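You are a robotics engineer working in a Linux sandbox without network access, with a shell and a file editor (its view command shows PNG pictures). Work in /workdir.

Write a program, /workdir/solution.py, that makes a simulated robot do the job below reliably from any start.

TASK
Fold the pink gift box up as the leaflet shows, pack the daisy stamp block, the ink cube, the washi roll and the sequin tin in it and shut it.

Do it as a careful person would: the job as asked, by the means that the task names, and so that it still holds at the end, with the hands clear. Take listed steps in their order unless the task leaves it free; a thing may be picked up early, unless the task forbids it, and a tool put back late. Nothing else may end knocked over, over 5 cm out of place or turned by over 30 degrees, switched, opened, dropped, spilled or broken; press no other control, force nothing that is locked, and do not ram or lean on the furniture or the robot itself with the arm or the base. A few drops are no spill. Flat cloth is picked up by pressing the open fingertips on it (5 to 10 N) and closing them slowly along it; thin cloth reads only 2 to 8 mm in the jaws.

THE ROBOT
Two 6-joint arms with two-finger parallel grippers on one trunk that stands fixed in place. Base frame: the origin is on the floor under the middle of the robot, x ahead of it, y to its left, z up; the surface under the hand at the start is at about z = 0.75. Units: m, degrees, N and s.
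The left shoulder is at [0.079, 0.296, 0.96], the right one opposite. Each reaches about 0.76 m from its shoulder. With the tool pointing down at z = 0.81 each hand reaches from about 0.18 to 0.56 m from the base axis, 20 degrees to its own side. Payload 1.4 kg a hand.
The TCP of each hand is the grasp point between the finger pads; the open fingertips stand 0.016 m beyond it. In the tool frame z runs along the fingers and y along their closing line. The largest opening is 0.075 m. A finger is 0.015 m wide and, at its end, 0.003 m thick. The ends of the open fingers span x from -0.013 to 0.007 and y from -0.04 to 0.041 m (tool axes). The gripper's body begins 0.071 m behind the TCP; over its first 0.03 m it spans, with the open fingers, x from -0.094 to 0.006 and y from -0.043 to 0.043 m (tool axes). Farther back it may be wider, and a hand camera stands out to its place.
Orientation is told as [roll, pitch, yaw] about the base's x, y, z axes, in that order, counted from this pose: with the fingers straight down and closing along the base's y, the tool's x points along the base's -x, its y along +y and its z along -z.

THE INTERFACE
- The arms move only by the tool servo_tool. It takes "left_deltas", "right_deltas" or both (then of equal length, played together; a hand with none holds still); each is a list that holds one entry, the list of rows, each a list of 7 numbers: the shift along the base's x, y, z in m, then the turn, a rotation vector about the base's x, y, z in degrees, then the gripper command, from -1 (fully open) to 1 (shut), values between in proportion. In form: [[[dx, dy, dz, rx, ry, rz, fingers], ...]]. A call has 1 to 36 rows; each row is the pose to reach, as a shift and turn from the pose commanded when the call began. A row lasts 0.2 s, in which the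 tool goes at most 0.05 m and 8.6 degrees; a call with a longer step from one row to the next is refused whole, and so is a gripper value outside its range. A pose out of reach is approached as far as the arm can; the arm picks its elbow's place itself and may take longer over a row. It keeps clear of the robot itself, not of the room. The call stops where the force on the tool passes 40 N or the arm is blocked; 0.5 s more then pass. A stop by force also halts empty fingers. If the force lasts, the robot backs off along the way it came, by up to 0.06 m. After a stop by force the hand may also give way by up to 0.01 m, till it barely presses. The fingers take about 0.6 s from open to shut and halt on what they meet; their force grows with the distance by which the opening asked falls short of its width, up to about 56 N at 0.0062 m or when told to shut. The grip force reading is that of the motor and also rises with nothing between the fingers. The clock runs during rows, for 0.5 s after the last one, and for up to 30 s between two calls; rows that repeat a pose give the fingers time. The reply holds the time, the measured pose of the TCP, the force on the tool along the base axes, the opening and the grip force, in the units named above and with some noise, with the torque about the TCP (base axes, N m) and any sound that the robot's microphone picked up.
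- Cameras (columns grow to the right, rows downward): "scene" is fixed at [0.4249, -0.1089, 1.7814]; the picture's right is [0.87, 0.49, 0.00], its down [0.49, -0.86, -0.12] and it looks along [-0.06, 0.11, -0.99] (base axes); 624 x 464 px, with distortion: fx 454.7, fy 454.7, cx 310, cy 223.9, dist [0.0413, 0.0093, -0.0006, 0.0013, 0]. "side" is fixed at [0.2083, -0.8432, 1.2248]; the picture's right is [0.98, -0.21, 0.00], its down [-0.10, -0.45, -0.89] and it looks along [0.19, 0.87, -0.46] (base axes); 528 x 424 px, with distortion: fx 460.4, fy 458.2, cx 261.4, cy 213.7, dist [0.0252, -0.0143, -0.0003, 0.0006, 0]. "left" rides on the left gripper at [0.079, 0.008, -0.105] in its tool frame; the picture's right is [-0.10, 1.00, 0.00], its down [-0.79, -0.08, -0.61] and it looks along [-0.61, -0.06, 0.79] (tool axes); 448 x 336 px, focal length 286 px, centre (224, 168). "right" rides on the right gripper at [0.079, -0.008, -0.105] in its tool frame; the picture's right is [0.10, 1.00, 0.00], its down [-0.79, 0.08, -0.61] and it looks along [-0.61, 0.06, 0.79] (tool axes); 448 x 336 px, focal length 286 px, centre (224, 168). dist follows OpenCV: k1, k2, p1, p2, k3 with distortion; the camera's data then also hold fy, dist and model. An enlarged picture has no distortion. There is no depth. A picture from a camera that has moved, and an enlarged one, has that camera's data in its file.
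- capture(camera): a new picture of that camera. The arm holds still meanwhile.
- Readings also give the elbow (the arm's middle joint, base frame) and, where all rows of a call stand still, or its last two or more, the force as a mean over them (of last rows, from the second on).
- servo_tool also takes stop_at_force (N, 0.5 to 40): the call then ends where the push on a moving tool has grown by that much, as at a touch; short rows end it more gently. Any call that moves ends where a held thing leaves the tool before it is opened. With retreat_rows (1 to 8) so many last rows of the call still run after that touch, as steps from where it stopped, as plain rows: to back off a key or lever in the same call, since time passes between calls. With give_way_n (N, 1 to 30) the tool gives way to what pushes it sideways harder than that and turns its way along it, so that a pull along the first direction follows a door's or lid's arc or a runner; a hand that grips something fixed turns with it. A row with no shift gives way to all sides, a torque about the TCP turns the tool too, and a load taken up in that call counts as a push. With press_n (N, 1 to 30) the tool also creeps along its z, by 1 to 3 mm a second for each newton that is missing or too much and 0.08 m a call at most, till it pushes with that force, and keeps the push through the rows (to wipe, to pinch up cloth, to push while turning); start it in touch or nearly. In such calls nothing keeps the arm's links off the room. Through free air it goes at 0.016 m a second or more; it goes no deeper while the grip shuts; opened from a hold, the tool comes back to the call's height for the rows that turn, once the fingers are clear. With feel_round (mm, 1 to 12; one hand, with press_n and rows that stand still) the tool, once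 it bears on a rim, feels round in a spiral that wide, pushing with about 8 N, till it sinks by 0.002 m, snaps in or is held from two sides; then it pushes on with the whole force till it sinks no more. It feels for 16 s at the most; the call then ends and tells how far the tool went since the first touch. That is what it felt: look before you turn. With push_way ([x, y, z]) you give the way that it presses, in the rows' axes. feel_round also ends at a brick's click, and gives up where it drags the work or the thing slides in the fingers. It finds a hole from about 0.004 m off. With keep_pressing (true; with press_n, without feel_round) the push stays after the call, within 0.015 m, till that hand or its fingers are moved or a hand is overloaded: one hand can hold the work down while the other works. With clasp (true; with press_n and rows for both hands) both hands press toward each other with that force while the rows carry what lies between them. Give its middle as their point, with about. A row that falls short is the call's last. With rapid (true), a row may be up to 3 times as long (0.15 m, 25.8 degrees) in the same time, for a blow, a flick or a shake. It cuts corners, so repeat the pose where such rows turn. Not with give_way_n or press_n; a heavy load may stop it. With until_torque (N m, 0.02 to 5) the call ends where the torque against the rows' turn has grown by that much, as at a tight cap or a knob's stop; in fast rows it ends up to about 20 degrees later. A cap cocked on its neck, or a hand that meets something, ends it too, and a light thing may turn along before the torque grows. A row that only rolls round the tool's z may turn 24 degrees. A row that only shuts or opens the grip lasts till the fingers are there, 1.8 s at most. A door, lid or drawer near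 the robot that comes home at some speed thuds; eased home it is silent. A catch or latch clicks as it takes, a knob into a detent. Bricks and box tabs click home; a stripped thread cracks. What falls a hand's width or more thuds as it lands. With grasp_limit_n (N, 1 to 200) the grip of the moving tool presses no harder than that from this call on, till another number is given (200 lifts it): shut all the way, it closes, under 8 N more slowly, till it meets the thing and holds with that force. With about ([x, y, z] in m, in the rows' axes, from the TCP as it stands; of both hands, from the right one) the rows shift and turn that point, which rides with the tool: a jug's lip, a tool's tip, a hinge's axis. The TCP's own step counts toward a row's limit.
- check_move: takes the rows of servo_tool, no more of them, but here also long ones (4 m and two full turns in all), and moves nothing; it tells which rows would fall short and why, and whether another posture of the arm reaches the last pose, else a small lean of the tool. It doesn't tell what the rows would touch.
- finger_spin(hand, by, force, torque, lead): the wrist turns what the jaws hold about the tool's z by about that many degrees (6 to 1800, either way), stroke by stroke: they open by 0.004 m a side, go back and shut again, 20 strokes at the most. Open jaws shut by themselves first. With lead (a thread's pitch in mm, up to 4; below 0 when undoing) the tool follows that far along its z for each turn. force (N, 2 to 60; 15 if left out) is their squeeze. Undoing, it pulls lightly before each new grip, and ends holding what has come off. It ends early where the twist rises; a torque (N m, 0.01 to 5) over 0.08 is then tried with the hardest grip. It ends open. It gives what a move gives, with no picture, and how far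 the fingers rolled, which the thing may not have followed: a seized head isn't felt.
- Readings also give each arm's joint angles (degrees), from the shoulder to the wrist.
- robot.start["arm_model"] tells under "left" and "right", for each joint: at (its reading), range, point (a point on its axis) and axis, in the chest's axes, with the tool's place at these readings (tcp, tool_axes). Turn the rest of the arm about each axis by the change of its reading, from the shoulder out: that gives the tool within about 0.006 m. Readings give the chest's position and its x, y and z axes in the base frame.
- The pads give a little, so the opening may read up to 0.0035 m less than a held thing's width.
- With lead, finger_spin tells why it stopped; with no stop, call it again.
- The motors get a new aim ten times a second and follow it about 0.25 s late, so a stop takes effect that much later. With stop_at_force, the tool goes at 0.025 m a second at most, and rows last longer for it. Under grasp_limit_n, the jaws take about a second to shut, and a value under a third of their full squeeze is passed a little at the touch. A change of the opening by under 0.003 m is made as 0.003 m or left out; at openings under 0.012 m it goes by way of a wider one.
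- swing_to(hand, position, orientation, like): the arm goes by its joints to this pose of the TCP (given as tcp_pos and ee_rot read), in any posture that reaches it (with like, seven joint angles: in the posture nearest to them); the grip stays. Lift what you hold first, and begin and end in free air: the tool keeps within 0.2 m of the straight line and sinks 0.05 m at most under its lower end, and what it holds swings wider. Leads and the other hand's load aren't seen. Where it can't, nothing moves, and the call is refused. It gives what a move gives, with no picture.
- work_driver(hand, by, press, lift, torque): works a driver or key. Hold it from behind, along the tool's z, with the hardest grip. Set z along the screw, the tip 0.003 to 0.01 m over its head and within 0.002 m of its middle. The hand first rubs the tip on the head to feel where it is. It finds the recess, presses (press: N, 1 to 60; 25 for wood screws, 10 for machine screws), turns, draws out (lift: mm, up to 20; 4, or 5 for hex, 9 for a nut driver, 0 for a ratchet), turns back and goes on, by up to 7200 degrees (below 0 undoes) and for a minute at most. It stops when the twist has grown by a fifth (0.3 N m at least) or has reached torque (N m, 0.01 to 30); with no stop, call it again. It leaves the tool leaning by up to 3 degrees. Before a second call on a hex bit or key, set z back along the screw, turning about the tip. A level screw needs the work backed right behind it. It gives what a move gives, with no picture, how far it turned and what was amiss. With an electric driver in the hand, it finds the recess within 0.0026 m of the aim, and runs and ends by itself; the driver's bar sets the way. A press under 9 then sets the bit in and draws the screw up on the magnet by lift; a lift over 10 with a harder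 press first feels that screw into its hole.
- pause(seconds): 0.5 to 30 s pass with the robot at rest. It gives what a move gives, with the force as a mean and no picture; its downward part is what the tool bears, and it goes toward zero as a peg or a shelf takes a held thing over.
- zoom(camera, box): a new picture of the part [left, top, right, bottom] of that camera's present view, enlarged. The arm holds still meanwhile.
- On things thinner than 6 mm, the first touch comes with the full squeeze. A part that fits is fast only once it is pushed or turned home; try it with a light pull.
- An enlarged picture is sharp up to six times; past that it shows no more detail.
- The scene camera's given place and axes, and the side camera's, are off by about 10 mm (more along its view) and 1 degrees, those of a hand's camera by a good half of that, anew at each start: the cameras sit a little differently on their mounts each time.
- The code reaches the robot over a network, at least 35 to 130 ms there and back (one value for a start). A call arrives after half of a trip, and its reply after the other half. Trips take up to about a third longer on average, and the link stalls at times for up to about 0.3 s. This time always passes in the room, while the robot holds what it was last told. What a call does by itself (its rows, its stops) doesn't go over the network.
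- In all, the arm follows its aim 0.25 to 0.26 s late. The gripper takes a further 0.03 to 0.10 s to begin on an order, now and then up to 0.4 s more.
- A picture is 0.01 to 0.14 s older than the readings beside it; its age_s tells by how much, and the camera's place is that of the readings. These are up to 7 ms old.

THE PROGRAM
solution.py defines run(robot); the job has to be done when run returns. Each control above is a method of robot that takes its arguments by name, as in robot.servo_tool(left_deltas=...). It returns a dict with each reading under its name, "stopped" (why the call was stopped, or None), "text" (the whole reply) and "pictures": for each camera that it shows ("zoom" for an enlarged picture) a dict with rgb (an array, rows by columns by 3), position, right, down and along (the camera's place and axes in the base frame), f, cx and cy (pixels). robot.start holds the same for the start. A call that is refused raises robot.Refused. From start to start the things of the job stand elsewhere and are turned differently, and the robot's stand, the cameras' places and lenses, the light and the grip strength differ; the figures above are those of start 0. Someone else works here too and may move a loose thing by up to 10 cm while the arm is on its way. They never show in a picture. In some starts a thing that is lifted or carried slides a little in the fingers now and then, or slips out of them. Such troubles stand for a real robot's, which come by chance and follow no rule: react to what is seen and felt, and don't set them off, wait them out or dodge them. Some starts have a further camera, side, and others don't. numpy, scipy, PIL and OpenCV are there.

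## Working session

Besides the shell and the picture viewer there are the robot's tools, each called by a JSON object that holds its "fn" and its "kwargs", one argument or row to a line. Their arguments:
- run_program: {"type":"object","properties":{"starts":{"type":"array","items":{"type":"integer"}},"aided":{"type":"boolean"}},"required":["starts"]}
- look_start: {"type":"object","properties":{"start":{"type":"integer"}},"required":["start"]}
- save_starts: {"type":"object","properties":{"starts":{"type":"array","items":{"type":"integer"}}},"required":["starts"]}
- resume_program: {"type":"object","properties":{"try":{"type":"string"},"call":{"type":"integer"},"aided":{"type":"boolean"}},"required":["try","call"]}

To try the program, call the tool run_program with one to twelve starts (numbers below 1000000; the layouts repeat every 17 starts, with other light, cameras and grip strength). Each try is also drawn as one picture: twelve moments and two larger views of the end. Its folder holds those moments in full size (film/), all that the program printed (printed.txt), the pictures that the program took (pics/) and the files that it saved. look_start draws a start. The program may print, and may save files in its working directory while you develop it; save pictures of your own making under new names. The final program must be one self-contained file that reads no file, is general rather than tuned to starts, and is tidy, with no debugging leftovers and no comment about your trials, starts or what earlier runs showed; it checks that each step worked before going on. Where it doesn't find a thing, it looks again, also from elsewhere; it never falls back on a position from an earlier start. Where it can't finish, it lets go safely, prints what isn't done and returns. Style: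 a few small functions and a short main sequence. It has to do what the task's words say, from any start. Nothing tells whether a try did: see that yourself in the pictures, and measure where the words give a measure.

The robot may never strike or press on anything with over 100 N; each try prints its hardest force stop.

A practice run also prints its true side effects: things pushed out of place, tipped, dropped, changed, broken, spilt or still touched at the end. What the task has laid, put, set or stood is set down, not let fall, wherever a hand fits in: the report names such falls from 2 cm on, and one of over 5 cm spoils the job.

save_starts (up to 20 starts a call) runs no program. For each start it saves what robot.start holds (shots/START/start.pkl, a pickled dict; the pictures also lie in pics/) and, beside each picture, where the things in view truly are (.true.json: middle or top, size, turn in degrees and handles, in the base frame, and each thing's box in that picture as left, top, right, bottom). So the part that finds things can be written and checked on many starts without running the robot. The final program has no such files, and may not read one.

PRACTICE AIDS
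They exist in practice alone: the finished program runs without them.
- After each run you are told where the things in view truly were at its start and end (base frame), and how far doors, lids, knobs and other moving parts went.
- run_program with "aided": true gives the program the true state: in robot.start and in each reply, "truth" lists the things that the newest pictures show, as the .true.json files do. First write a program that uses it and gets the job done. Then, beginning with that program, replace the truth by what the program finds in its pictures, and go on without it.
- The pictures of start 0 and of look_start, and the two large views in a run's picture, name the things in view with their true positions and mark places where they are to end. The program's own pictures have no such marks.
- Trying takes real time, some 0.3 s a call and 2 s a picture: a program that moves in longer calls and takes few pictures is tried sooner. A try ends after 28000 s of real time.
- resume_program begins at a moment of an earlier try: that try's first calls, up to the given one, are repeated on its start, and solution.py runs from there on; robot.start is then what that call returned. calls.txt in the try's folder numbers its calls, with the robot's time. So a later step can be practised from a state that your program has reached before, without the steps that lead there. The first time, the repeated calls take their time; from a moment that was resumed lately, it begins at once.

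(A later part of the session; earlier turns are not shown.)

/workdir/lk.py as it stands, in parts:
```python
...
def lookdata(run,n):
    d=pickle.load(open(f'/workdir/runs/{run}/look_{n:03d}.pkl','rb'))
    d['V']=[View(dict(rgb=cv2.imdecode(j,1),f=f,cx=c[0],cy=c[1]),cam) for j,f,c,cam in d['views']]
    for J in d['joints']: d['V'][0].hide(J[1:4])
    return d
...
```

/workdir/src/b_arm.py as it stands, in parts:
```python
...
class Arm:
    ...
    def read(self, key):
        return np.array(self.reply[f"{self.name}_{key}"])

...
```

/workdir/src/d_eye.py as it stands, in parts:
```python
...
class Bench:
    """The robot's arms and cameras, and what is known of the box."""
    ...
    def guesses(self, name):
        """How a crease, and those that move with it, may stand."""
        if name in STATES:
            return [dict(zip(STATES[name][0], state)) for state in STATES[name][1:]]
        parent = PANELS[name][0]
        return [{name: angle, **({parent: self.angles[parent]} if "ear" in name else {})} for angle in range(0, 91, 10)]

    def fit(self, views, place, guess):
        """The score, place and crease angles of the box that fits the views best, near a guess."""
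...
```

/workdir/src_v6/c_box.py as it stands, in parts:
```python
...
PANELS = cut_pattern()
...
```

```bash
cd /workdir && sed -n 1,400p src/e_steps.py
```

```text
# ---------------------------------------------------------------- getting ready

UPRIGHT = 83  # the least angle of a side wall
HANDY = 380, -150, 0  # x, y and yaw of the box where both hands reach it and its lid well


def reaching(heading, out=25):
    """The hand leans out along a heading and closes across it."""
    return turn(Z, heading) @ turn(Y, -out) @ DOWN


def viewpoint(arm, target, out=10, sideways=0, spin=0, height=100):
    """A pose of the hand from which its camera looks at a point."""
    for more in *range(0, 50, 5), *range(-5, -40, -5):
        R = turn(Z, arm.heading(target)) @ turn(Y, -out - more) @ turn(X, sideways) @ turn(Z, spin) @ DOWN
        camera, sight = R @ (82, 0, -122) + height * Z, R @ (-0.5, 0, 0.87)
        at = target - camera + sight * camera[2] / sight[2] + height * Z
        if at[0] > 230 and arm.reaches(pose(at, R)):
            return at, R


def peer(bench, arm, target, height=100):
    """A view of a point from the hand's camera."""
    found = viewpoint(arm, target, height=height)
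    if found:
        arm.travel(np.eye(4), *found, 75, height=height)
    return bench.hand_view(arm)


def inspect(bench, arm, name, target, height=100):
    """Let go of the box and measure a crease from a hand and then, with the arms clear, from above."""
    bench.let_go()
    view = peer(bench, arm, apply(bench.place, target), height)
    arm.park()
    bench.look(name, view)


def look_afresh(bench, name):
    """Find the box again: where it was, failing that anywhere on the table."""
    height = bench.card()[:, 2].max() + 70
    try:
        inspect(bench, bench.right, name, bench.middle(name or "base"), height)
    except Stuck:
        bench.let_go()
        bench.place = bench.search(bench.scene_view(), 32)
        inspect(bench, bench.left, name, 0 * Z, height)


def until(bench, done, attempt, complaint, tries=3, crease=None):
    """Repeat an attempt till its result is seen; after a mishap let go and look afresh."""
    for _ in range(tries):
        if done():
            return
        try:
            attempt()
        except Stuck:
            log('MISHAP', complaint, '|', traceback.format_exc().splitlines()[-1][17:], re.findall(r', in (\w+)', traceback.format_exc())[2:])  #dev
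            look_afresh(bench, crease)
    if not done():
        raise Stuck(complaint)


def true_up(bench, arm, targets):
    leans = [(10, 0, 0), (15, -20, 50), (20, 0, 90), (5, 25, 40), (-10, 0, 0), (15, 20, -50), (20, 0, -90), (5, -25, -40)]

    def attempt():
        poses = [viewpoint(arm, apply(bench.place, y * Y), *angles) for y, angles in zip(targets * 4, leans)]
        calibrate(bench, arm, filter(None, poses))

    until(bench, lambda: arm.errors.any(), attempt, f"the {arm.name} hand could not be trued up")


def survey(bench):
    """Find the blank and the free part of the table: from above, failing that with each hand's help."""
    bench.let_go()
    for arm in None, bench.right, bench.left:
        bench.place = bench.search(peer(bench, arm, 450 * X, 200) if arm else bench.scene_view())
        bench.let_go()
        with suppress(Stuck):
            find_blank(bench)
            return find_room(bench)
    raise Stuck("the flat box or the board was not found")


def prepare(bench):
    survey(bench)
    true_box(bench)  #dev
    true_up(bench, bench.right, (-130, 60, 90))
    true_up(bench, bench.left, (100, 130))


def hold(bench, arm, at, R, gap, force=27):
    """Press the card to the table with the fingertips, leaning out further where the reach is short."""
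    axis = turn(Z, arm.heading(bench.place[:3, 3])) @ Y @ bench.place[:3, :3]
    R = arm.first_reachable(bench.place, [(*at, -8), (*at, 60)], (turn(axis, -out) @ R for out in range(0, 40, 4)))
    arm.travel(bench.place, (*at, 10), R, gap)
    arm.touch()
    arm.press(force)
    show(bench, arm, 'hold')  #dev


def drag(bench, arm, goal):
    """Slide the flat blank by its centre of weight; that cannot turn it."""
    hold(bench, arm, (0, -60), reaching(arm.heading(goal[:3, 3]) - yaw_of(bench.place), 0), 4, 16)
    first, way = arm.aim()[:3, 3], apply(inv(bench.place), goal[:3, 3])
    arm.go(push=4.5 * way / norm(way) - 16 * Z)
    for t in [*np.linspace(0, 1, int(norm(way) / 10) + 2)[1:], 1, 1, 1, 1, 1]:
        if (first + way - arm.at()) @ way > 3 * norm(way):
            arm.follow(first + way * t, least=(-10, -10, -16), most=(10, 10, -16))
    show(bench, arm, 'dragged %s' % (arm.push @ arm.frame[:3, :3]).round())  #dev
    arm.plan(push=0 * Z).plan(first + way + 20 * Z).go(first + way + 80 * Z, gap=75)
    bench.place = goal
    bench.look(None, bench.hand_view(arm))


def carry(bench, arm, goal):
    """Slide the box by its far wall."""
    at = np.array([96.5, -20, 25])
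    R = arm.first_reachable(bench.place, [at, at + 55 * Z], (tilted(-out, 90) for out in range(0, 30, 5)))
    arm.travel(bench.place, at, R, 70, height=bench.card()[:, 2].max() + 30)
    arm.settle(2)
    arm.go(gap=3, grip=0, squeeze=20)
    arm.frame = goal
    arm.go(at, R, grip=0, pace=8, squeeze=20)
    arm.plan(gap=45).plan(at + 35 * Z).go(at + 55 * Z, gap=75)
    bench.place = goal
    bench.look(None, bench.hand_view(arm))


def move_box(bench, x, y, yaw, support=60, room=()):
    """Bring the box as near to a handy place as the table's edge, the leaflet and the board allow.

    `support` is how much table its middle needs toward the robot; `room` lists points that the fingers need.
    """
    flat, R = bench.angles["far side"] + bench.angles["near side"] < UPRIGHT, turn(Z, yaw)
    card = on_rim(panel_poses(np.eye(4), bench.angles))
    outline = np.vstack([card, *room])
    x += bench.right.offset((x - 100, y, 30))[0]
    x = max(min(x, bench.far - (outline @ R[0]).max()), bench.edge + support)
    for aside in range(0, 100, 5):
        goal = pose((x, y - aside, 0), R)
        swept = [apply(advance(bench.place, between(bench.place, goal) * t), card) for t in (0.4, 0.7)]
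        if cdist(np.vstack([*swept, apply(goal, outline)])[:, :2], bench.board).min() > (20 if flat else 14):
            break
    log('goal', round(x), round(y - aside), round(yaw))  #dev

    def there():
        off, clear = between(bench.place, goal), apply(bench.place, outline)[:, 0].max() < bench.far + 8
        roughly = flat or bench.angles["back"] > 15
        return clear and (norm(off[:3]) < 30 if roughly else norm(off[:3]) < 10 and abs(off[5]) < 3)

    def slide():
        bench.left.park()
        (drag if flat else carry)(bench, bench.right, goal)

    until(bench, there, slide, "the box could not be slid into reach", 5)


# ---------------------------------------------------------------- folding with one hand

HEELS = 0, 0, -2, 4, 2  # how far the fingertips are set on their heels, try by try


def tilted(degrees, spin, heel=0):
    """The hand closes across a crease and is rolled about it."""
    return turn(Y, degrees) @ turn(Z, spin) @ turn(Y, heel) @ DOWN


def stand(arm, crease, foot, along, R, finger, sidestep):
    """Stand one fingertip on the card beside a crease, the other one beyond the panel's edge."""
    arm.travel(crease, (foot - sidestep, along, 10), R, 75, finger, height=70)
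    arm.go((foot, along, 10), pace=6)
    arm.settle()
    arm.touch()
    return arm.at()[0]


def step_off(bench, name, foot, along, R):
    """Let go, and measure the panel from both its sides."""
    arm, views = bench.right, []
    arm.gap = arm.opening()
    arm.plan(push=-8 * Z).go(gap=75, push=-5 * Z, pace=6)
    arm.plan(push=0 * Z).plan((foot - 5, along, 62), R)
    for places in range(-15, 30, 10), range(100, 30, -10):
        x = next((x for x in places if arm.reaches(arm.frame @ pose((x, along, 75), R))), 30)
        arm.go((x, along, 75), pace=20)
        views.append(bench.hand_view(arm))
    bench.look(name, *views)


def prise(bench, name, length, along, spin, heel):
    """Clamp a flat panel between its edge and a fingertip on its parent, and lift it a little."""
    arm, inner = bench.right, -np.sign(spin)
    foot = stand(arm, bench.crease(name), min(70 - length, 29.5), along, tilted(-2.8, spin, heel), inner, 0)
    arm.finger = 0.3 * inner
    arm.press(22)
    arm.go(grip=foot + length - 16, rows=4, squeeze=15)
    arm.q, arm.gap, arm.finger = arm.joints(), arm.opening(), inner
    show(bench, arm, 'clamp %d' % heel)  #dev
    arm.go(R=tilted(4, spin, heel), grip=arm.gap - 8, rows=6, squeeze=17)
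    return foot


def coax(bench, name, length, along, spin, heel):
    """Hold a flat panel up till it stays just off the table, so that more of its edge can be gripped."""
    arm, foot = bench.right, prise(bench, name, length, along, spin, heel)
    arm.go(R=tilted(length / 6 - 2.8, spin, heel), grip=arm.gap - 8, squeeze=17)
    bench.robot.pause(seconds=20)
    show(bench, arm, 'coaxed')  #dev
    arm.go(R=tilted(0, spin, heel), grip=arm.gap - 8, rows=6, squeeze=17)
    step_off(bench, name, foot, along, tilted(0, spin))


def stroke(bench, name, length, along, spin, heel, roll, squeeze=16):
    """Roll the hand round a fingertip on a panel's parent, while the other finger takes the panel's edge along."""
    def span(tilt):
        rise = min(length * sin(angle) + foot * sin(tilt), 0.98 * length)
        return foot * cos(tilt) + np.sqrt(length ** 2 - rise ** 2)

    arm, angle = bench.right, max(0, bench.angles[name])
    if angle < 10:
        foot = prise(bench, name, length, along, spin, heel)
    else:
        foot, heel = min(70 - length * cos(angle) - HALF_CARD * sin(angle), 0.75 * length), 0
        foot = stand(arm, bench.crease(name), foot, along, tilted(2, spin), -np.sign(spin), 20)
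        arm.press(22)
        arm.go(gap=span(0))
    show(bench, arm, 'begun')  #dev
    for tilt in 4 + (roll - 4) * np.linspace(0.1, 1, 14) ** 1.5:
        arm.plan(R=tilted(tilt, spin, heel), gap=span(tilt), grip=span(tilt) - 8)
    arm.play(squeeze)
    show(bench, arm, 'roll')  #dev
    if angle > 35:
        bench.robot.pause(seconds=8)
    step_off(bench, name, foot, along, tilted(0, spin))


def lay_over(bench, name, length, along, spin, over):
    """Stand one finger clear of a raised panel, lay the panel over with the other and let the crease set."""
    def across(degrees):
        x = foot * (1 + 0.63 * cos(degrees)) + np.interp(degrees, (125, 150), (1.5, 4))
        z = foot * 0.63 * sin(degrees) - HALF_CARD * (1 + cos(degrees))
        return dict(R=tilted(np.degrees(np.arctan2(z, x)), spin), gap=min(75, np.hypot(x, z)))

    arm, angle, upright = bench.right, bench.angles[name], tilted(6, spin)
    foot = stand(arm, bench.crease(name), min(57, 70 - length * cos(angle)), along, upright, -np.sign(spin), 15)
    arm.press(26)
    for degrees in np.linspace(angle - 5, over, 14):
        arm.plan(**across(degrees))
    arm.play(squeeze=20)
    show(bench, arm, 'over %d' % over)  #dev
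    bench.robot.pause(seconds=15)
    step_off(bench, name, foot - 5, along, upright)


def fold_up(bench, name, grasp, least, over, place, roll=40):
    """Work a panel up till it stays at the least angle; card springs back, so it is bent further than that."""
    overs, tries = count(over, 4), enumerate(cycle(HEELS))

    def attempt():
        again, heel = next(tries)
        move_box(bench, *place)
        if again and bench.angles[name] < 4:
            coax(bench, name, *grasp, heel)
        if bench.angles[name] > grasp[0] + 8:
            lay_over(bench, name, *grasp, min(next(overs), 168))
        else:
            stroke(bench, name, *grasp, heel, roll)

    until(bench, lambda: bench.angles[name] > least, attempt, f"the {name} would not stand up", 14, name)


def fold_sides(bench):
    first_place = 400, min(-170, bench.place[1, 3]), yaw_of(bench.place), 100, [(160, -30, 0)]
    second_place = 390, -215, -11, 105, [(-20, 225, 0)]
    fold_up(bench, "far side", (48, 30, -90), UPRIGHT, 155, first_place, roll=54)
    fold_up(bench, "near side", (48, -30, 90), UPRIGHT, 155, second_place)
    inspect(bench, bench.right, "far side", 70 * X)
    fold_up(bench, "far side", (48, 30, -90), UPRIGHT - 3, 155, second_place)


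def fold_lid_flaps(bench):
    fold_up(bench, "far wing", (39.7, 225, 90), 89, 161, (*HANDY, 75, [(150, -225, 0)]))
    fold_up(bench, "near wing", (39.7, -225, -90), 89, 161, (*HANDY, 100))
    fold_up(bench, "flap", (39, 15, -90), 63, 120, (*HANDY, 100))


# ---------------------------------------------------------------- folding with both hands

def sweep_ear(bench, arm, sx, sy):
    """Sweep an ear round with one finger and pinch it toward its side wall, which the other finger backs."""
    def gap_for(tip, clearance):
        return min(75, abs((tip - (96.5 * sx, 69.3 * sy, 48) + clearance * inward) @ R[:, 1]))

    out, inward, reach, over = sy * Y, -sx * X, 42, 145
    hinge = np.array([96.5 * sx, 89.3 * sy, 16])
    start = hinge + reach * out - 30 * inward
    R = arm.first_reachable(bench.place, [start - 12 * inward + 50 * Z, hinge + reach * (0.3 * inward - 0.8 * out)],
                            (turn(Y, -lean) @ turn(Z, spin * sy) @ turn(Y, 21) @ DOWN
                             for lean in sorted(range(-12, 40, 4), key=abs) for spin in range(90, 60, -5)))
    slant = max(0, -R[:, 2] @ inward)
    start, hinge = start - 40 * slant * inward, hinge - 12 * slant * Z
    arm.travel(bench.place, start - 60 * R[:, 2], R, 12, sx * sy, height=85)
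    arm.go(start)
    arm.settle(2)
    show(bench, arm, 'ear %s' % rotvec(R @ DOWN).round())  #dev
    for angle in np.linspace(0, over, 11):
        tip = hinge + reach * (cos(angle - 2) * out + sin(angle - 2) * inward)
        arm.plan(tip, gap=gap_for(tip, 22), push=1.5 * (cos(min(angle, 90)) * inward - sin(angle) * out), pace=8)
    arm.play(); show(bench, arm, 'unbacked')  #dev
    arm.go(gap=gap_for(tip, 3), pace=8)
    show(bench, arm, 'swept')  #dev
    bench.robot.pause(seconds=10)
    tip += 42 * inward
    arm.go(tip, gap=gap_for(tip, 3), push=0 * Z, pace=5)
    show(bench, arm, 'eased')  #dev
    arm.plan(tip - 5 * inward, gap=75).go(tip - 5 * inward - 65 * R[:, 2])
    show(bench, arm, 'left')  #dev


def fold_ear(bench, name):
    """The hand at that end folds an ear in while the other one holds the blank down."""
    sx, sy = (1 if word in name else -1 for word in ("far", "front"))
    arm, holder = (bench.left, bench.right)[::sy]

    def attempt():
        move_box(bench, 384 - 6 * sy, -215, -11, 50, [(145 * sx, 135 * sy, 0), (-20, 225, 0)])
        if not holder.push.any():
            arm.park()
            hold(bench, holder, (15, -118 * sy), turn(X, 20 * sy) @ turn(Z, 90 * sy) @ DOWN, 60)
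            bench.look(None, bench.hand_view(holder))
        sweep_ear(bench, arm, sx, sy)
        bench.angles[name] = 86
        bench.look(name, peer(bench, arm, apply(bench.place, (100 * sx + 20, 130 * sy, 0)), 90))

    until(bench, lambda: bench.angles[name] > 72, attempt, f"the {name} would not stay in", 4)


def fold_ears(bench):
    for end in "back", "front":
        fold_ear(bench, f"near {end} ear")
        fold_ear(bench, f"far {end} ear")
        bench.let_go()
    if bench.angles["far side"] < UPRIGHT - 5:
        bench.angles["far side"] = UPRIGHT
        carry(bench, bench.right, bench.place)  # the pinch sets the wall upright again


def toward(degrees):
    return cos(degrees) * Y + sin(degrees) * Z


def lean(degrees, out=22):
    """The hand closes along the box and leans toward its front."""
    return turn(X, -degrees) @ turn(Y, -out) @ DOWN


FRONT_HINGE = np.array([-20, 86.5, HALF_CARD])


def raise_front(arm, first):
    """Slip a finger under the inner wall and raise the front wall by it."""
    def under(front):
        lever = np.interp(front, (27, 63), (30, 27))
        return FRONT_HINGE + 48.2 * toward(front) + lever * toward(front + 35) + 4 * toward(front - 55)

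    start, before = under(first) if first > 10 else FRONT_HINGE + (0, 78, 6), 0 * Z
    arm.travel(arm.other.frame, start + 31 * Y, lean(41), 0, -1)
    arm.settle()
    arm.go(start, pace=6)
    show(None, arm, 'under')  #dev
    for front in np.arange(90, first - 5, -9)[::-1]:
        push, gap = 2.5 * toward(front + 100), np.interp(front, (45, 90), (0, 50))
        arm.follow(under(front), lean(min(50, 41 + front / 3)), gap, push - before, (-1.5, -6, -16), (1.5, 1, 5))
        before = push
        if front % 45 == 0: show(None, arm, front)  #dev


def raise_front_again(arm, first):
    """Push a front wall upright that has sprung back with its inner wall already folded over."""
    def outside(front):
        return FRONT_HINGE + 36 * toward(front) + 2 * toward(front - 90)

    arm.travel(arm.other.frame, outside(first) + 45 * Y, lean(52), 38, 1)
    arm.settle()
    for front in np.linspace(first, 90, 6):
        arm.plan(outside(front), pace=6)
    arm.go(push=-3 * Y)
    show(None, arm, 'again')  #dev
    arm.finger = -1


def roll_over(arm, first):
    """Roll the inner wall over the ears, while the other finger comes up behind the front wall."""
    before = -2.5 * Y
    for over in range(first, 214, 8):
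        at = FRONT_HINGE + 48.2 * Z + 6.6 * toward(min(over, 185)) + 28 * toward(over) + 3 * toward(over - 90)
        tilt = np.interp(over, (115, 150, 185, 213), (50, 45, 33, 18))
```

```bash
cd /workdir && sed -n 400,730p src/e_steps.py; cat src/dev.py; cat lk.py lg.sh
```

```text
        tilt = np.interp(over, (115, 150, 185, 213), (50, 45, 33, 18))
        gap = (89 + np.interp(over, (115, 150, 185), (15, 6, 0)) - at[1]) / cos(tilt)
        push = -3.5 * Y - np.interp(over, (115, 180, 200, 213), (2, 5, 8, 7)) * Z
        inward = -3 if over < 190 else -6  # too hard a push wedges the front wall between the sides
        arm.follow(at, lean(tilt), gap, push - before, (-1.5, inward, -12), (1.5, -2.5, -2))
        before = push
        if globals().get('ABORT') and over == ABORT[0]: ABORT.pop(0); raise Stuck('test')  #dev
        if over in (149, 181, 213): show(None, arm, (over, (arm.push @ arm.frame[:3, :3]).round().astype(int).tolist()))  #dev


def click_tabs(arm):
    """Pinch the double wall at its foot, then wipe it down till the tabs click into their slots."""
    R = arm.first_reachable(arm.frame, [(-20, 75, 35)], (lean(0, out) for out in range(22, 45, 4)))
    arm.finger, arm.q, arm.clicked = 1, arm.joints(), False
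    arm.go((-20, 88, 24), R, 30, -3 * Z, rows=8)
    show(None, arm, 'upright')  #dev
    for force in (10, 16, 21):
        if arm.at()[2] > 12:
            arm.go((-20, 88, arm.at()[2] - 12), push=-force * Z, pace=4)
            show(None, arm, 'low')  #dev
    if arm.at()[2] > 35:
        raise Stuck("the inner wall is caught on the ears")
    for grip in (8.5, 7.5, 9.5) * 2:
        arm.go((-20, 88, arm.at()[2]), gap=10, push=-3 * Z, grip=4, rows=10, squeeze=35)
        show(None, arm, 'squeezed')  #dev
        if arm.opening() < 6:
            raise Stuck("the double wall is not between the fingers")
        arm.plan(gap=16, grip=16, rows=3).go((-20, 88, 30), push=4 * Z, pace=5)
        if arm.at()[2] < 25:
            arm.go(push=7 * Z)
        arm.go(gap=10, push=0 * Z, grip=grip, rows=5)
        show(None, arm, 'gripped')  #dev
        for force in (8, 13, 18, 22):
            if not arm.clicked and arm.at()[2] > 15:
                arm.go((-20, 88, 32 - force), push=-force * Z, grip=grip, rows=3)
                show(None, arm, 'drawn')  #dev
        arm.plan((-20, 88, arm.at()[2]), push=0 * Z, grip=grip).go(gap=20, rows=3)
        if arm.clicked:
            break
        arm.go((-20, 88, 12), pace=4)
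    arm.finger = 0
    arm.plan((-20, 83, 20), gap=75).go((-20, 83, 75))


def lift_inner_wall(bench):
    def attempt():
        stroke(bench, "top", 51.8, -25, 90, next(heels), roll=48, squeeze=9)

    heels, angles = cycle(HEELS), bench.angles
    until(bench, lambda: angles["front"] + angles["top"] > 14, attempt, "the inner wall would not lift", 10, "top")


def fold_front(bench):
    def attempt():
        lift_inner_wall(bench)
        hold(bench, bench.right, (-20, -40), turn(X, 22) @ DOWN, 4)
        sprung = bench.angles["front"] > 30 and bench.angles["top"] + bench.angles["inner"] > 45
        (raise_front_again if sprung else raise_front)(bench.left, max(0, bench.angles["front"]))
        roll_over(bench.left, 149 if sprung else 133)
        click_tabs(bench.left)
        bench.angles.update(dict.fromkeys(("near side", "far side", "near front ear", "far front ear"), 89))
        inspect(bench, bench.left, "front", 50 * Y)

    until(bench, lambda: bench.angles["front"] > 80, attempt, "the front wall did not lock", 4, "front")
    bench.angles.update(top=82, inner=97)


def on_lid(back, lid, along, under=0):
    """A point of the lid, so far along from its hinge and under its middle plane."""
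    out = 180 - back - lid
    return HALF_CARD * Z - 86.5 * Y + 48.2 * toward(180 - back) + along * toward(out) + under * toward(out - 90)


def raise_back(bench):
    """Lift the lid by its flap, so that the back wall's crease takes a set."""
    arm = bench.right

    def grip(back, depth=20):
        flap = bench.angles["flap"]
        return on_lid(back, 0, 162.8 + depth * cos(flap), depth * sin(flap)), lean(flap + 0.72 * back - 78)

    def attempt():
        first = bench.angles["back"]
        arm.travel(bench.place, *grip(first, 70), 34)
        hold(bench, bench.left, (0, 30), lean(22), 4)
        arm.go(*grip(first))
        arm.settle(2)
        arm.go(gap=3, grip=0, rows=4, squeeze=20)
        for back in np.linspace(first, 84, 9):
            arm.plan(*grip(back), push=1.2 * toward(90 - back), grip=0)
        arm.go(grip=0, rows=45, squeeze=20)
        show(bench, arm, 'up')  #dev
        for back in (75, 65, 55, 46):
            arm.plan(*grip(back), push=0 * Z, grip=0)
        arm.play(squeeze=20)
        arm.plan(gap=30).plan(*grip(46, 60)).go(grip(46, 60)[0] + 60 * Z)
        bench.angles["back"] = 35
        inspect(bench, bench.left, "back", 0 * Z)

    move_box(bench, *HANDY)
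    until(bench, lambda: bench.angles["back"] > 22, attempt, "the back wall would not come up", 3, "back")


# ---------------------------------------------------------------- packing

GENTLY = dict(grip=0, squeeze=14)
SPOTS = dict(zip(THINGS, ((-38, -38), (42, -34), (-38, 20), (42, 20))))
FLOOR = GRID[:41, :36] - GRID[20, 17]


def cargo(bench):
    """The places on the box's floor that something covers."""
    bench.let_go()
    view = bench.look()
    pink = from_above(view, view.pink, 20, apply(bench.place, FLOOR))
    return FLOOR[cv2.medianBlur(np.uint8(pink < np.median(pink) / 2), 3) > 0][:, :2]


def free_spot(wish, covered):
    """A place near the one wished for that keeps clear of the cargo, and of the walls where the flaps go in."""
    spots = np.mgrid[-50:51:2, -44:33:2].reshape(2, -1).T
    room = cdist(spots / (1.4, 1), covered / (1.4, 1)).min(1, initial=32)
    return spots[np.argmax(4 * room - norm(spots - wish, axis=1))]


def locate(bench, name):
    """Look for a thing from above, then from the hand. Returns its pose and what stands in the fingers' way."""
    def views():
        bench.let_go()
        yield bench.scene_view()
        for target in np.linspace((*bench.board.mean(0), 0), bench.place[:3, 3], 3):
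            yield peer(bench, bench.left, target, 170)

    for view in views():
        things = {other: find_thing(bench, view, other) for other in THINGS}
        thing, card = things.pop(name), bench.card()
        if thing is not None:
            ring = [(23 * cos(angle), 23 * sin(angle), HEIGHT) for angle in range(0, 360, 20)]
            others = [apply(T, ring) for T in things.values() if T is not None]
            return thing, np.vstack([card[card[:, 2] > 15], *others])
        log('NOTE not seen', name)  #dev
    raise Stuck(f"the {name} was not found")


def grasp(arm, name, thing, obstacles):
    """The place and turn of the hand round a thing: handy for the arm, the fingers clear of the obstacles."""
    def awkwardness(way):
        x, y, _ = apply(inv(pose(at, reaching(*way))), obstacles).T
        clearance = np.hypot(np.maximum(0, abs(x + 3) - 10), abs(y) - THINGS[name][0] / 2 - 14).min()
        return abs(way[0] - arm.heading(at) + 10) + 3 * way[1] - 12 * min(clearance, 12)

    at = thing[:3, 3] + 2 * Z
    headings = yaw_of(thing) + np.arange(-270, 180, 90 if name in SQUARE else 10)
    ways = sorted(((heading, out) for heading in headings for out in (25, 35)), key=awkwardness)
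    return at, arm.first_reachable(np.eye(4), [at, at + 60 * Z], (reaching(*way) for way in ways))


def pick(bench, name):
    """Take a thing in the left hand, looking again on the way."""
    arm, width = bench.left, THINGS[name][0]
    thing, obstacles = locate(bench, name)
    at, R = grasp(arm, name, thing, obstacles)
    arm.travel(np.eye(4), at + 58 * Z - 10 * R[:, 2], R, 75)
    thing = find_thing(bench, bench.hand_view(arm), name)
    log(name, at, thing is not None and thing[:3, 3], [(apply(bench.to_mine, world(t['centre'])), t['tilt']) for t in bench.robot.truth if t['name'] == name])  #dev
    if thing is None or norm(thing[:3, 3] - at) > 25:
        raise Stuck(f"the {name} has been moved")
    at, R = grasp(arm, name, thing, obstacles)
    arm.plan(at + 45 * Z, R, min(75, width + 28)).go(at, pace=8)
    if arm.at()[2] > at[2] + 10:
        raise Stuck(f"a finger came down on the {name}")
    arm.go(gap=width, rows=3, **GENTLY)
    show(bench, arm, 'took')  #dev
    if abs(arm.opening() - width) > 8:
        raise Stuck(f"the {name} is not held well")


def put(bench, spot):
    """Carry what is held low over the table and the front wall, and set it down in the box."""
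    arm = bench.left
    R = arm.first_reachable(bench.place, [(*spot, 7), (*spot, 76)],
                            (reaching(heading, out) for out in (25, 31, 37) for heading in (-90, -75, -60)))
    arm.frame = bench.place
    x, y, _ = arm.aim()[:3, 3]
    approach = [(x, y, 45), (spot[0], 190, 45), (spot[0], 150, 76)] if y > 190 else [(x, y, 76)]
    for k, at in enumerate([*approach, (*spot, 76), (*spot, 16)]):
        try:
            arm.go(at, R if k else None, pace=18, **GENTLY)
        except Stuck:
            arm.touch(**GENTLY)
            raise
        show(None, arm, 'way%d' % k)  #dev
        if arm.opening() < 15:
            raise Stuck("the thing has slipped out")
    arm.go((*spot, 5), push=-Z, pace=4, **GENTLY)
    show(None, arm, 'down')  #dev
    arm.plan(gap=arm.opening() + 12, push=0 * Z, rows=3).go((*spot, 80))


def pack(bench, name):
    """Go on till a thing has been set down in the box and is seen there."""
    def added():
        return (len(cargo(bench)) - len(before)) * CELL ** 2 > 400

    before = cargo(bench)
    log('cargo', len(before) * 16, before.min(0, initial=99), before.max(0, initial=-99))  #dev
    for _ in range(6):
        try:  #dev
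            move_box(bench, *HANDY); pick(bench, name); put(bench, free_spot(SPOTS[name], before))  #dev
            if added(): return  #dev
        except Stuck as e: log('NOTE', e)  #dev
        continue  #dev
        with suppress(Stuck):
            move_box(bench, *HANDY)
            pick(bench, name)
            put(bench, free_spot(SPOTS[name], before))
            if added():
                return
    if not added():
        raise Stuck(f"the {name} is not in the box")


def pack_things(bench):
    for name in THINGS:
        pack(bench, name)


# ---------------------------------------------------------------- shutting

def hooked(tilt):
    """One finger leans on the front wall's inner edge, its tip in the box: place, turn, opening."""
    return np.array([0, 78.4, 51.2]) - 10 * toward(90 - tilt), lean(tilt), (14 + 10 * sin(tilt)) / cos(tilt)


def behind_lid(back, lid):
    """Where the fingers push the lid. They slide down it as it goes over, which keeps the box from tipping."""
    return on_lid(back, lid, np.interp(back + lid, (34, 90, 120), (150, 126, 100)), -2)


def lower_lid(arm, lid, force):
    arm.follow(behind_lid(90, lid), lean(lid / 3 - 55), least=(0, -1, -force), most=(0, 4, 0))
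    if lid in (12, 30, 60, 70, 76, 84): show(None, arm, lid)  #dev
    if arm.at()[2] - arm.aim()[2, 3] > 12:
        raise Stuck("the lid is caught")


def swing_lid_over(bench):
    """The left hand holds the front wall down while the right one pushes the lid up and over."""
    left, right, first, lid = bench.left, bench.right, bench.angles["back"], max(0, bench.angles["lid"])
    left.travel(bench.place, (0, 82, 62), lean(60), 42, -1)
    left.settle()
    left.touch()
    left.go(push=-20 * Z - 4 * Y)  # inward too, or the box tips over its front edge
    show(bench, left, 'hold')  #dev
    if left.at()[2] < 44:
        raise Stuck("the finger has slipped off the front wall")
    right.travel(bench.place, on_lid(first, lid, 190 - lid, -20 - lid / 2), lean(lid / 3 - 55), 0, 1, height=230)
    right.plan(on_lid(first, lid, 150 - lid, -8))
    for back in np.linspace(first, 90, 7):
        right.plan(behind_lid(back, lid), push=toward(90 - back - lid))
    right.go(push=1.6 * Y - 0.6 * Z)
    for angle in np.arange(60, lid, -6)[::-1]:
        lower_lid(right, angle, 7)


def tuck_flap(left, right):
    """Guide the flap in behind the front wall, with a finger as a shoehorn."""
    left.go(push=0 * Z)
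    left.go(*hooked(50), pace=5)
    show(None, left, 'horn')  #dev
    for lid in (64, 67, 70):
        lower_lid(right, lid, 1)
    for tilt in (42, 34, 26, 20):
        left.go(*hooked(tilt), pace=6)
    show(None, left, 'levered')  #dev
    for lid, tilt in ((73, 22), (76, 25), (79, 28), (82, 31), (84, 34)):
        left.go(*hooked(tilt))
        lower_lid(right, lid, 5)
    left.plan(gap=40).go(hooked(34)[0] + 70 * toward(56), pace=6)


def shut_lid(bench):
    left, right = bench.left, bench.right

    def down():
        return bench.angles["back"] + bench.angles["lid"]

    def attempt():
        if down() < 70:
            move_box(bench, *HANDY)
        if down() < 160:
            swing_lid_over(bench)
            tuck_flap(left, right)
        else:
            right.travel(bench.place, on_lid(90, down() - 90, 100, -15), lean(-27), 0, 1)
        right.go(on_lid(90, 91, 100, -4), push=-4 * Z, pace=4)
        show(bench, right, 'pressed')  #dev
        bench.robot.pause(seconds=15)
        inspect(bench, left, "lid", 90 * Y)

    inspect(bench, left, "back", 0 * Z)
    until(bench, lambda: down() > 176, attempt, "the lid does not stay shut", 3, "lid")


# ---------------------------------------------------------------- the job

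STEPS = {"finding the box": prepare, "folding the sides": fold_sides, "folding the ears": fold_ears,
         "locking the front wall": fold_front, "folding the lid's flaps": fold_lid_flaps,
         "raising the back wall": raise_back, "packing": pack_things, "shutting the lid": shut_lid}


def run(robot):
    bench, undone = Bench(robot), list(STEPS)
    try:
        while undone:
            STEPS[undone[0]](bench)
            undone.pop(0)
        print("The box is folded, packed and shut.")
    except (Stuck, robot.Refused) as trouble:
        print(f"Stopped: {trouble}. Not done: {', '.join(undone)}.")
    finally:
        bench.let_go()
import pickle, time, base64, zlib, traceback
_log = open('log.txt', 'w'); _rows = open('rows.txt', 'w'); _t0 = time.time(); _kept = [0]; _B = []
np.set_printoptions(linewidth=220, suppress=True, precision=1)
def log(*a, **k): print(*a, file=_log, flush=True, **k)
def keep(kind, **data):
    _kept[0] += 1
    if KEEP: pickle.dump(data, open('%s_%03d.pkl' % (kind, _kept[0]), 'wb'))
def remarks(r):
    extra = [l for l in r['text'].split('\n') if not l.startswith(('time', 'left_', 'right_', 'chest', 'stops so far', 'left joints', 'right joints'))]
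    if extra: log('TEXT', extra)
def short(n): return ''.join(w[0] for w in n.split()) if ' ' in n else n
def true_angles(robot):
    out = {}
    for t in robot.truth:
        if 'now' in t:
            n = t['name'].replace('pink gift box ', '').replace('right', 'near').replace('left', 'far').replace('lid ', '').replace(' wall', '').replace('wall ', '')
            out[n] = t['now']
    return out
def true_box(b):
    t = [t for t in b.robot.truth if t['name'] == 'pink gift box']
    if not t: return None
    T = pose(world(t[0]['centre']) - 1.5 * Z, turn(Z, t[0]['yaw'] - 180))
    if not hasattr(b, 'to_mine'): b.to_mine = b.place @ inv(T)
    d = between(np.eye(4), inv(b.place) @ b.to_mine @ T)
    return np.r_[d[[0, 1, 2, 5]], t[0]['tilt']].round().astype(int)
def cheat(b):
    b.robot.capture(camera='scene')
    b.angles.update({k: v for k, v in true_angles(b.robot).items() if k in b.angles})
    t = [t for t in b.robot.truth if t['name'] == 'pink gift box']
    b.place = b.to_mine @ pose(world(t[0]['centre']) * [1, 1, 0], turn(Z, t[0]['yaw'] - 180)); b.place[2, 3] = 0
    log('cheat', b.place[:2, 3], rotvec(b.place[:3, :3])[2].round(), ' '.join('%s:%.0f' % (short(k), v) for k, v in b.angles.items() if abs(v) > 1))
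def report(b, names, score, x):
    ta = true_angles(b.robot); off = true_box(b)
    log('  look#%d' % _kept[0], b.place[:2, 3].round(), round(rotvec(b.place[:3, :3])[2], 1), 'sc', int(score), 'off', off, ' '.join('%s %.0f(%s)' % (short(n), b.angles[n], ta.get(n, '?')) for n in names), '#cam', x.round(1) if len(x) and (abs(x) / CAMERA_SPREAD[6:6 + len(x)]).max() > 1.5 else '')
    if off is not None:
        if norm(off[:2]) > 6 or abs(off[3]) > 3: log('WRONG place')
        for n in names:
            if abs(ta.get(n, b.angles[n]) - b.angles[n]) > (3 if b.angles[n] > 60 or ta.get(n, 0) > 60 else 7): log('WRONG', n)
def show(b, arm, tag='', half=0, cam='side', at=None):
    b = _B[0]; p = arm.at(); F = arm.frame[:3, :3].T
    if half and PICS:
        c = b.robot.cams.get(cam) or b.robot.cams['scene']; cam = cam if cam in b.robot.cams else 'scene'
        d = apply(inv(stated_pose(c)), apply(arm.frame, p + 10 * Z if at is None else at)); x, y = d[:2] / d[2] * c['f'] + [c['cx'], c['cy']]; w = half / d[2] * c['f']; H, W = c['shape']
        try: b.robot.zoom(camera=cam, box=[int(max(0, x - w)), int(max(0, y - w * H / W)), int(min(W, x + w)), int(min(H, y + w * H / W))]); _kept[0] += 1; cv2.imwrite('s_%03d.png' % _kept[0], cv2.putText(b.robot.last['pictures']['zoom']['rgb'][..., ::-1].copy(), str(tag), (5, 35), 0, 1.2, (0, 255, 255), 2))
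        except b.robot.Refused as e: log(e)
    log(tag, arm.name[0], p.round().astype(int), 'e', (p - arm.aim()[:3, 3]).round().astype(int), 'F', (F @ arm.read('ft_force')).round().astype(int), 'Ty%.1f' % (F @ arm.read('torque'))[1], 'o%.0f/%.0f' % (arm.opening(), arm.read('grasp_force')),
        'box', true_box(b), ' '.join('%s:%.0f' % (short(k), v) for k, v in sorted(true_angles(b.robot).items()) if abs(v - b.robot.shown.get(k, 0)) > 0.9))
    b.robot.shown.update({k: v for k, v in true_angles(b.robot).items() if abs(v - b.robot.shown.get(k, 0)) > 0.9})
class Spy:
    def __init__(s, robot):
        s.r = robot; s.start = robot.start; s.Refused = robot.Refused; s.n = 0; s.truth = robot.start.get('truth', []); s.shown = {}
        s.cams = {k: {**{a: b for a, b in v.items() if a != 'rgb'}, 'shape': v['rgb'].shape[:2]} for k, v in robot.start.get('pictures', {}).items()}
    def __getattr__(s, k):
        def f(**a):
            s.n += 1; prev = s.__dict__.get('last', {}); s.last = getattr(s.r, k)(**a)
            if k == 'servo_tool':
                h = 'left' if 'left_deltas' in a else 'right'
                print(s.n, h, s.last['time'], s.last['stopped'], '\n', np.array(a[h + '_deltas'][0]) * [1e3, 1e3, 1e3, 1, 1, 1, 1], '\n', *[s.last[h + '_' + x] for x in ('tcp_pos', 'ee_rot', 'joint angles', 'ft_force')], file=_rows, flush=True)
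            pass; s.truth = s.last.get('truth') or s.truth; s.time = s.last.get('time', s.__dict__.get('time', 0)); return s.last
        return f
def save(b, i):
    arm = lambda a: {**a.__dict__, 'robot': None, 'other': None, 'reply': {k: v for k, v in a.reply.items() if k.startswith(('left', 'right'))}}
    d = {**b.__dict__, 'robot': (b.robot.n, b.robot.cams), 'left': arm(b.left), 'right': arm(b.right), 'scene': {**b.scene, 'rgb': 0 * b.scene['rgb']}}
    open('ck_%d.txt' % i, 'w').write('%d\n' % b.robot.n + base64.b64encode(zlib.compress(pickle.dumps(d))).decode())
def run(robot):
    robot = Spy(robot)
    if STATE:
        now = robot.pause(seconds=0.5)['time']
        d = pickle.loads(zlib.decompress(base64.b64decode(STATE[min(STATE, key=lambda t: abs(t - now))]))); b = Bench.__new__(Bench); b.__dict__.update(d); robot.n, robot.cams = d['robot']; robot.n += 1; b.robot = robot
        for h in ('left', 'right'): a = Arm.__new__(Arm); a.__dict__.update(d[h]); a.robot = robot; a.low[2] = 38; setattr(b, h, a); a.__dict__.setdefault('at_rest', [(a.command, 1 - a.gap / 37.5)]); a.__dict__.setdefault('squeeze', 25)
        b.left.other, b.right.other = b.right, b.left; b.left.reply = b.right.reply = robot.start if 'left_tcp_pos' in robot.start else b.left.reply
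    else: b = Bench(robot)
    _B[:] = [b]
    for i, step in list(enumerate(STEPS.values()))[FIRST:LAST + 1]:
        name = step.__name__
        try: step(b)
        except Exception as e: log('FAILED', name, repr(e), re.sub(r'[ ~^]{6,}', ' ', traceback.format_exc())[-500:] if not isinstance(e, Stuck) else ''); b.let_go(); break
        save(b, i + 1); log('== done', i, name, 'call', robot.n, 'sim', round(robot.time), 'real', round(time.time() - _t0))
exec(open('/workdir/ld.py').read())
def lookdata(run,n):
    d=pickle.load(open(f'/workdir/runs/{run}/look_{n:03d}.pkl','rb'))
    d['V']=[View(dict(rgb=cv2.imdecode(j,1),f=f,cx=c[0],cy=c[1]),cam) for j,f,c,cam in d['views']]
    for J in d['joints']: d['V'][0].hide(J[1:4])
    return d
def draw(view,place,angles,col=(0,255,0),im=None):
    im=view.rgb[...,::-1].copy() if im is None else im
    for p in view.pixels(on_rim(inv(view.camera)@panel_poses(place,angles))): cv2.circle(im,tuple(int(x) for x in p),1,col,-1)
    return im
#!/bin/bash
# lg.sh runprefix [from] [to] [head]
f=$(ls -d /workdir/runs/$1*|head -1)/log.txt
if [ -n "$2" ]; then sed -n "/== done $2/,/== done $3/p" $f; else cat $f; fi | cut -c1-200 | sed 's/Ty[-0-9.]* //; s/  */ /g; s/box \[[- 01]*\]//; s/; the commanded.*//; s/#cam.*//; s/(the readings.*//' | head -${4:-200}
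```

```bash
cd /workdir && for s in 57 61 63; do echo "--- $s"; ./lg.sh 112_start$s 1 2 | grep -E "look|WRONG|goal|FAILED|elsewhere" | tail -22; done; ls runs/112_start57 | head -30
```

```text
--- 57
goal 381 -215 -11
 look#14 [ 377. -214.] -11.1 sc 205 off [0 0 1 0 0] 
 look#15 [ 378. -214.] -11.4 sc 268 off [-1 0 1 1 0] nbe 89(90.0) ns 86(86.1) 
goal 381 -215 -11
 look#16 [ 377. -214.] -11.1 sc 263 off [0 0 1 0 0] fbe 86(86.4) fs 85(85.1) 
goal 369 -215 -11
 look#17 [ 376. -214.] -11.2 sc 279 off [0 0 0 0 0] 
 look#18 [ 377. -214.] -11.2 sc 321 off [0 0 0 0 0] nfe 91(89.4) ns 86(?) 
goal 369 -215 -11
 look#19 [ 377. -214.] -11.1 sc 284 off [0 0 0 0 0] ffe 43(87.7) fs 85(85.4) 
WRONG far front ear
goal 369 -215 -11
 look#20 [ 377. -214.] -11.0 sc 293 off [0 0 1 0 0] ffe 50(87.7) fs 85(85.4) 
WRONG far front ear
goal 369 -215 -11
 look#21 [ 376. -214.] -11.0 sc 282 off [-1 0 1 0 0] ffe 44(88.7) fs 85(85.4) 
WRONG far front ear
goal 369 -215 -11
 look#22 [ 376. -214.] -10.9 sc 293 off [-1 0 0 0 0] ffe 50(88.7) fs 85(85.4) 
WRONG far front ear
FAILED fold_ears Stuck('the far front ear would not stay in') 
--- 61
goal 389 -215 -11
 look#13 [ 390. -211.] -10.7 sc 153 off [ 1 -1 1 0 0] 
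 look#14 [ 390. -211.] -10.7 sc 258 off [ 0 -1 1 0 0] nbe 1(92.7) ns 90(73.7) 
WRONG near back ear
WRONG near side
goal 389 -215 -11
 look#15 [ 390. -211.] -10.7 sc 260 off [ 0 -1 1 0 0] nbe 1(93.9) ns 90(73.7) 
WRONG near back ear
WRONG near side
goal 389 -215 -11
 look#16 [ 390. -211.] -10.7 sc 249 off [ 0 -1 1 0 0] nbe 1(94.3) ns 90(73.7) 
WRONG near back ear
WRONG near side
goal 389 -215 -11
 look#17 [ 390. -211.] -10.7 sc 262 off [ 0 -1 1 0 0] nbe 7(94.3) ns 89(73.7) 
WRONG near back ear
WRONG near side
FAILED fold_ears Stuck('the near back ear would not stay in') 
--- 63
goal 394 -215 -11
 look#13 [ 401. -214.] -10.1 sc 196 off [0 0 1 0 0] 
 look#14 [ 401. -214.] -10.1 sc 330 off [0 0 1 0 0] nbe 90(89.4) ns 85(85.8) 
goal 394 -215 -11
 look#15 [ 401. -214.] -10.1 sc 203 off [ 0 -1 1 0 0] fbe 87(86.5) fs 85(84.7) 
goal 382 -215 -11
 look#16 [ 387. -216.] -10.8 sc 303 off [0 0 1 0 0] 
 look#17 [ 387. -216.] -10.8 sc 135 off [0 0 0 0 0] 
 look#18 [ 387. -216.] -10.8 sc 247 off [0 0 0 0 0] nfe -1(89.4) ns 86(?) 
WRONG near front ear
goal 382 -215 -11
 look#19 [ 387. -216.] -10.8 sc 245 off [0 0 0 0 0] nfe -1(90.6) ns 85(?) 
WRONG near front ear
goal 382 -215 -11
 look#20 [ 387. -216.] -10.8 sc 252 off [0 0 0 0 0] nfe -1(90.6) ns 86(?) 
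WRONG near front ear
goal 382 -215 -11
 look#21 [ 387. -216.] -10.8 sc 257 off [0 0 0 0 0] nfe -1(90.6) ns 86(?) 
WRONG near front ear
FAILED fold_ears Stuck('the near front ear would not stay in') 
calls.txt
ck_1.txt
ck_2.txt
film
film.png
log.txt
look_001.pkl
look_002.pkl
look_003.pkl
look_004.pkl
look_005.pkl
look_006.pkl
look_007.pkl
look_008.pkl
look_009.pkl
look_010.pkl
look_011.pkl
look_012.pkl
look_013.pkl
look_014.pkl
look_015.pkl
look_016.pkl
look_017.pkl
look_018.pkl
look_019.pkl
look_020.pkl
look_021.pkl
look_022.pkl
pics
printed.txt
```

```bash
cd /workdir && cat ld.py | head -20; cat > t1.py <<'E'
exec(open('/workdir/lk.py').read())
ims=[]
for run,n in (('112_start57',19),('112_start61',14),('112_start63',18)):
    d=lookdata(run,n)
    b=Bench.__new__(Bench); b.place=d['place']; b.angles=d['angles']; b.last_x={}
    print(run,d['name'],{k:round(v) for k,v in d['angles'].items() if abs(v)>1})
    for g in b.guesses(d['name'])+[{d['name']:100,PANELS[d['name']][0]:b.angles[PANELS[d['name']][0]]}]:
        s,p,a=b.fit(d['V'],b.place,g); print('  ',g[d['name']],int(s),{k:round(v) for k,v in a.items()})
    row=[cv2.resize(v.rgb[...,::-1],(560,420)) for v in d['V']]
    ims.append(np.hstack(row))
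cv2.imwrite('/workdir/v1.png',np.vstack(ims))
E
python3 - < t1.py
```

```text
import pickle,zlib,base64,numpy as np,os,re,glob,sys,time,cv2
os.makedirs('/tmp/smoke',exist_ok=True); os.chdir('/tmp/smoke')
G={}; exec(open('/workdir/solution.py').read(),G); globals().update(G)
def load(run,i):
    d=pickle.loads(zlib.decompress(base64.b64decode(open(f'/workdir/runs/{run}/ck_{i}.txt').read().split('\n')[1])))
    b=Bench.__new__(Bench); b.__dict__.update(d)
    for h in('left','right'): a=Arm.__new__(Arm); a.__dict__.update(d[h]); setattr(b,h,a)
    return b
def calls(run):
    out=[]
    for m in re.finditer(r'^(\d+) (left|right) ([\d.]+) (.*?) \n (\[\[.*?\]\]) \n (.*?)$',open(f'/workdir/runs/{run}/rows.txt').read(),re.M|re.S):
        rows=np.array([float(x) for x in re.findall(r'-?[\d.]+',m[5])]).reshape(-1,7)
        out.append(dict(n=int(m[1]),hand=m[2],t=float(m[3]),stop=m[4],rows=rows,rd=[eval(x) for x in re.findall(r'\[.*?\]',m[6])]))
    return out
112_start57 far front ear {'far side': 85, 'far front ear': 86, 'far back ear': 86, 'near side': 86, 'near front ear': 91, 'near back ear': 89}
   0 226 {'far front ear': 0, 'far side': 84}
   10 229 {'far front ear': 9, 'far side': 85}
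   20 230 {'far front ear': 22, 'far side': 84}
   30 242 {'far front ear': 36, 'far side': 84}
   40 255 {'far front ear': 44, 'far side': 85}
   50 247 {'far front ear': 50, 'far side': 84}
   60 269 {'far front ear': 60, 'far side': 85}
   70 282 {'far front ear': 72, 'far side': 85}
   80 252 {'far front ear': 82, 'far side': 85}
   90 257 {'far front ear': 87, 'far side': 85}
   100 249 {'far front ear': 100, 'far side': 83}
112_start61 near back ear {'far side': 90, 'near side': 90, 'near back ear': 86}
   0 259 {'near back ear': 2, 'near side': 90}
   10 256 {'near back ear': 9, 'near side': 89}
   20 247 {'near back ear': 20, 'near side': 88}
   30 256 {'near back ear': 30, 'near side': 88}
   40 255 {'near back ear': 40, 'near side': 88}
   50 244 {'near back ear': 50, 'near side': 86}
   60 194 {'near back ear': 60, 'near side': 72}
   70 195 {'near back ear': 70, 'near side': 72}
   80 199 {'near back ear': 80, 'near side': 71}
   90 210 {'near back ear': 92, 'near side': 71}
   100 208 {'near back ear': 92, 'near side': 70}
112_start63 near front ear {'far side': 85, 'far back ear': 87, 'near side': 85, 'near front ear': 86, 'near back ear': 90}
   0 249 {'near front ear': 0, 'near side': 86}
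   10 236 {'near front ear': 10, 'near side': 86}
   20 236 {'near front ear': 20, 'near side': 86}
   30 232 {'near front ear': 27, 'near side': 86}
   40 227 {'near front ear': 40, 'near side': 86}
   50 229 {'near front ear': 50, 'near side': 86}
   60 232 {'near front ear': 60, 'near side': 86}
   70 234 {'near front ear': 70, 'near side': 86}
   80 239 {'near front ear': 86, 'near side': 86}
   90 242 {'near front ear': 87, 'near side': 86}
   100 248 {'near front ear': 88, 'near side': 86}
```

View /workdir/v1.png

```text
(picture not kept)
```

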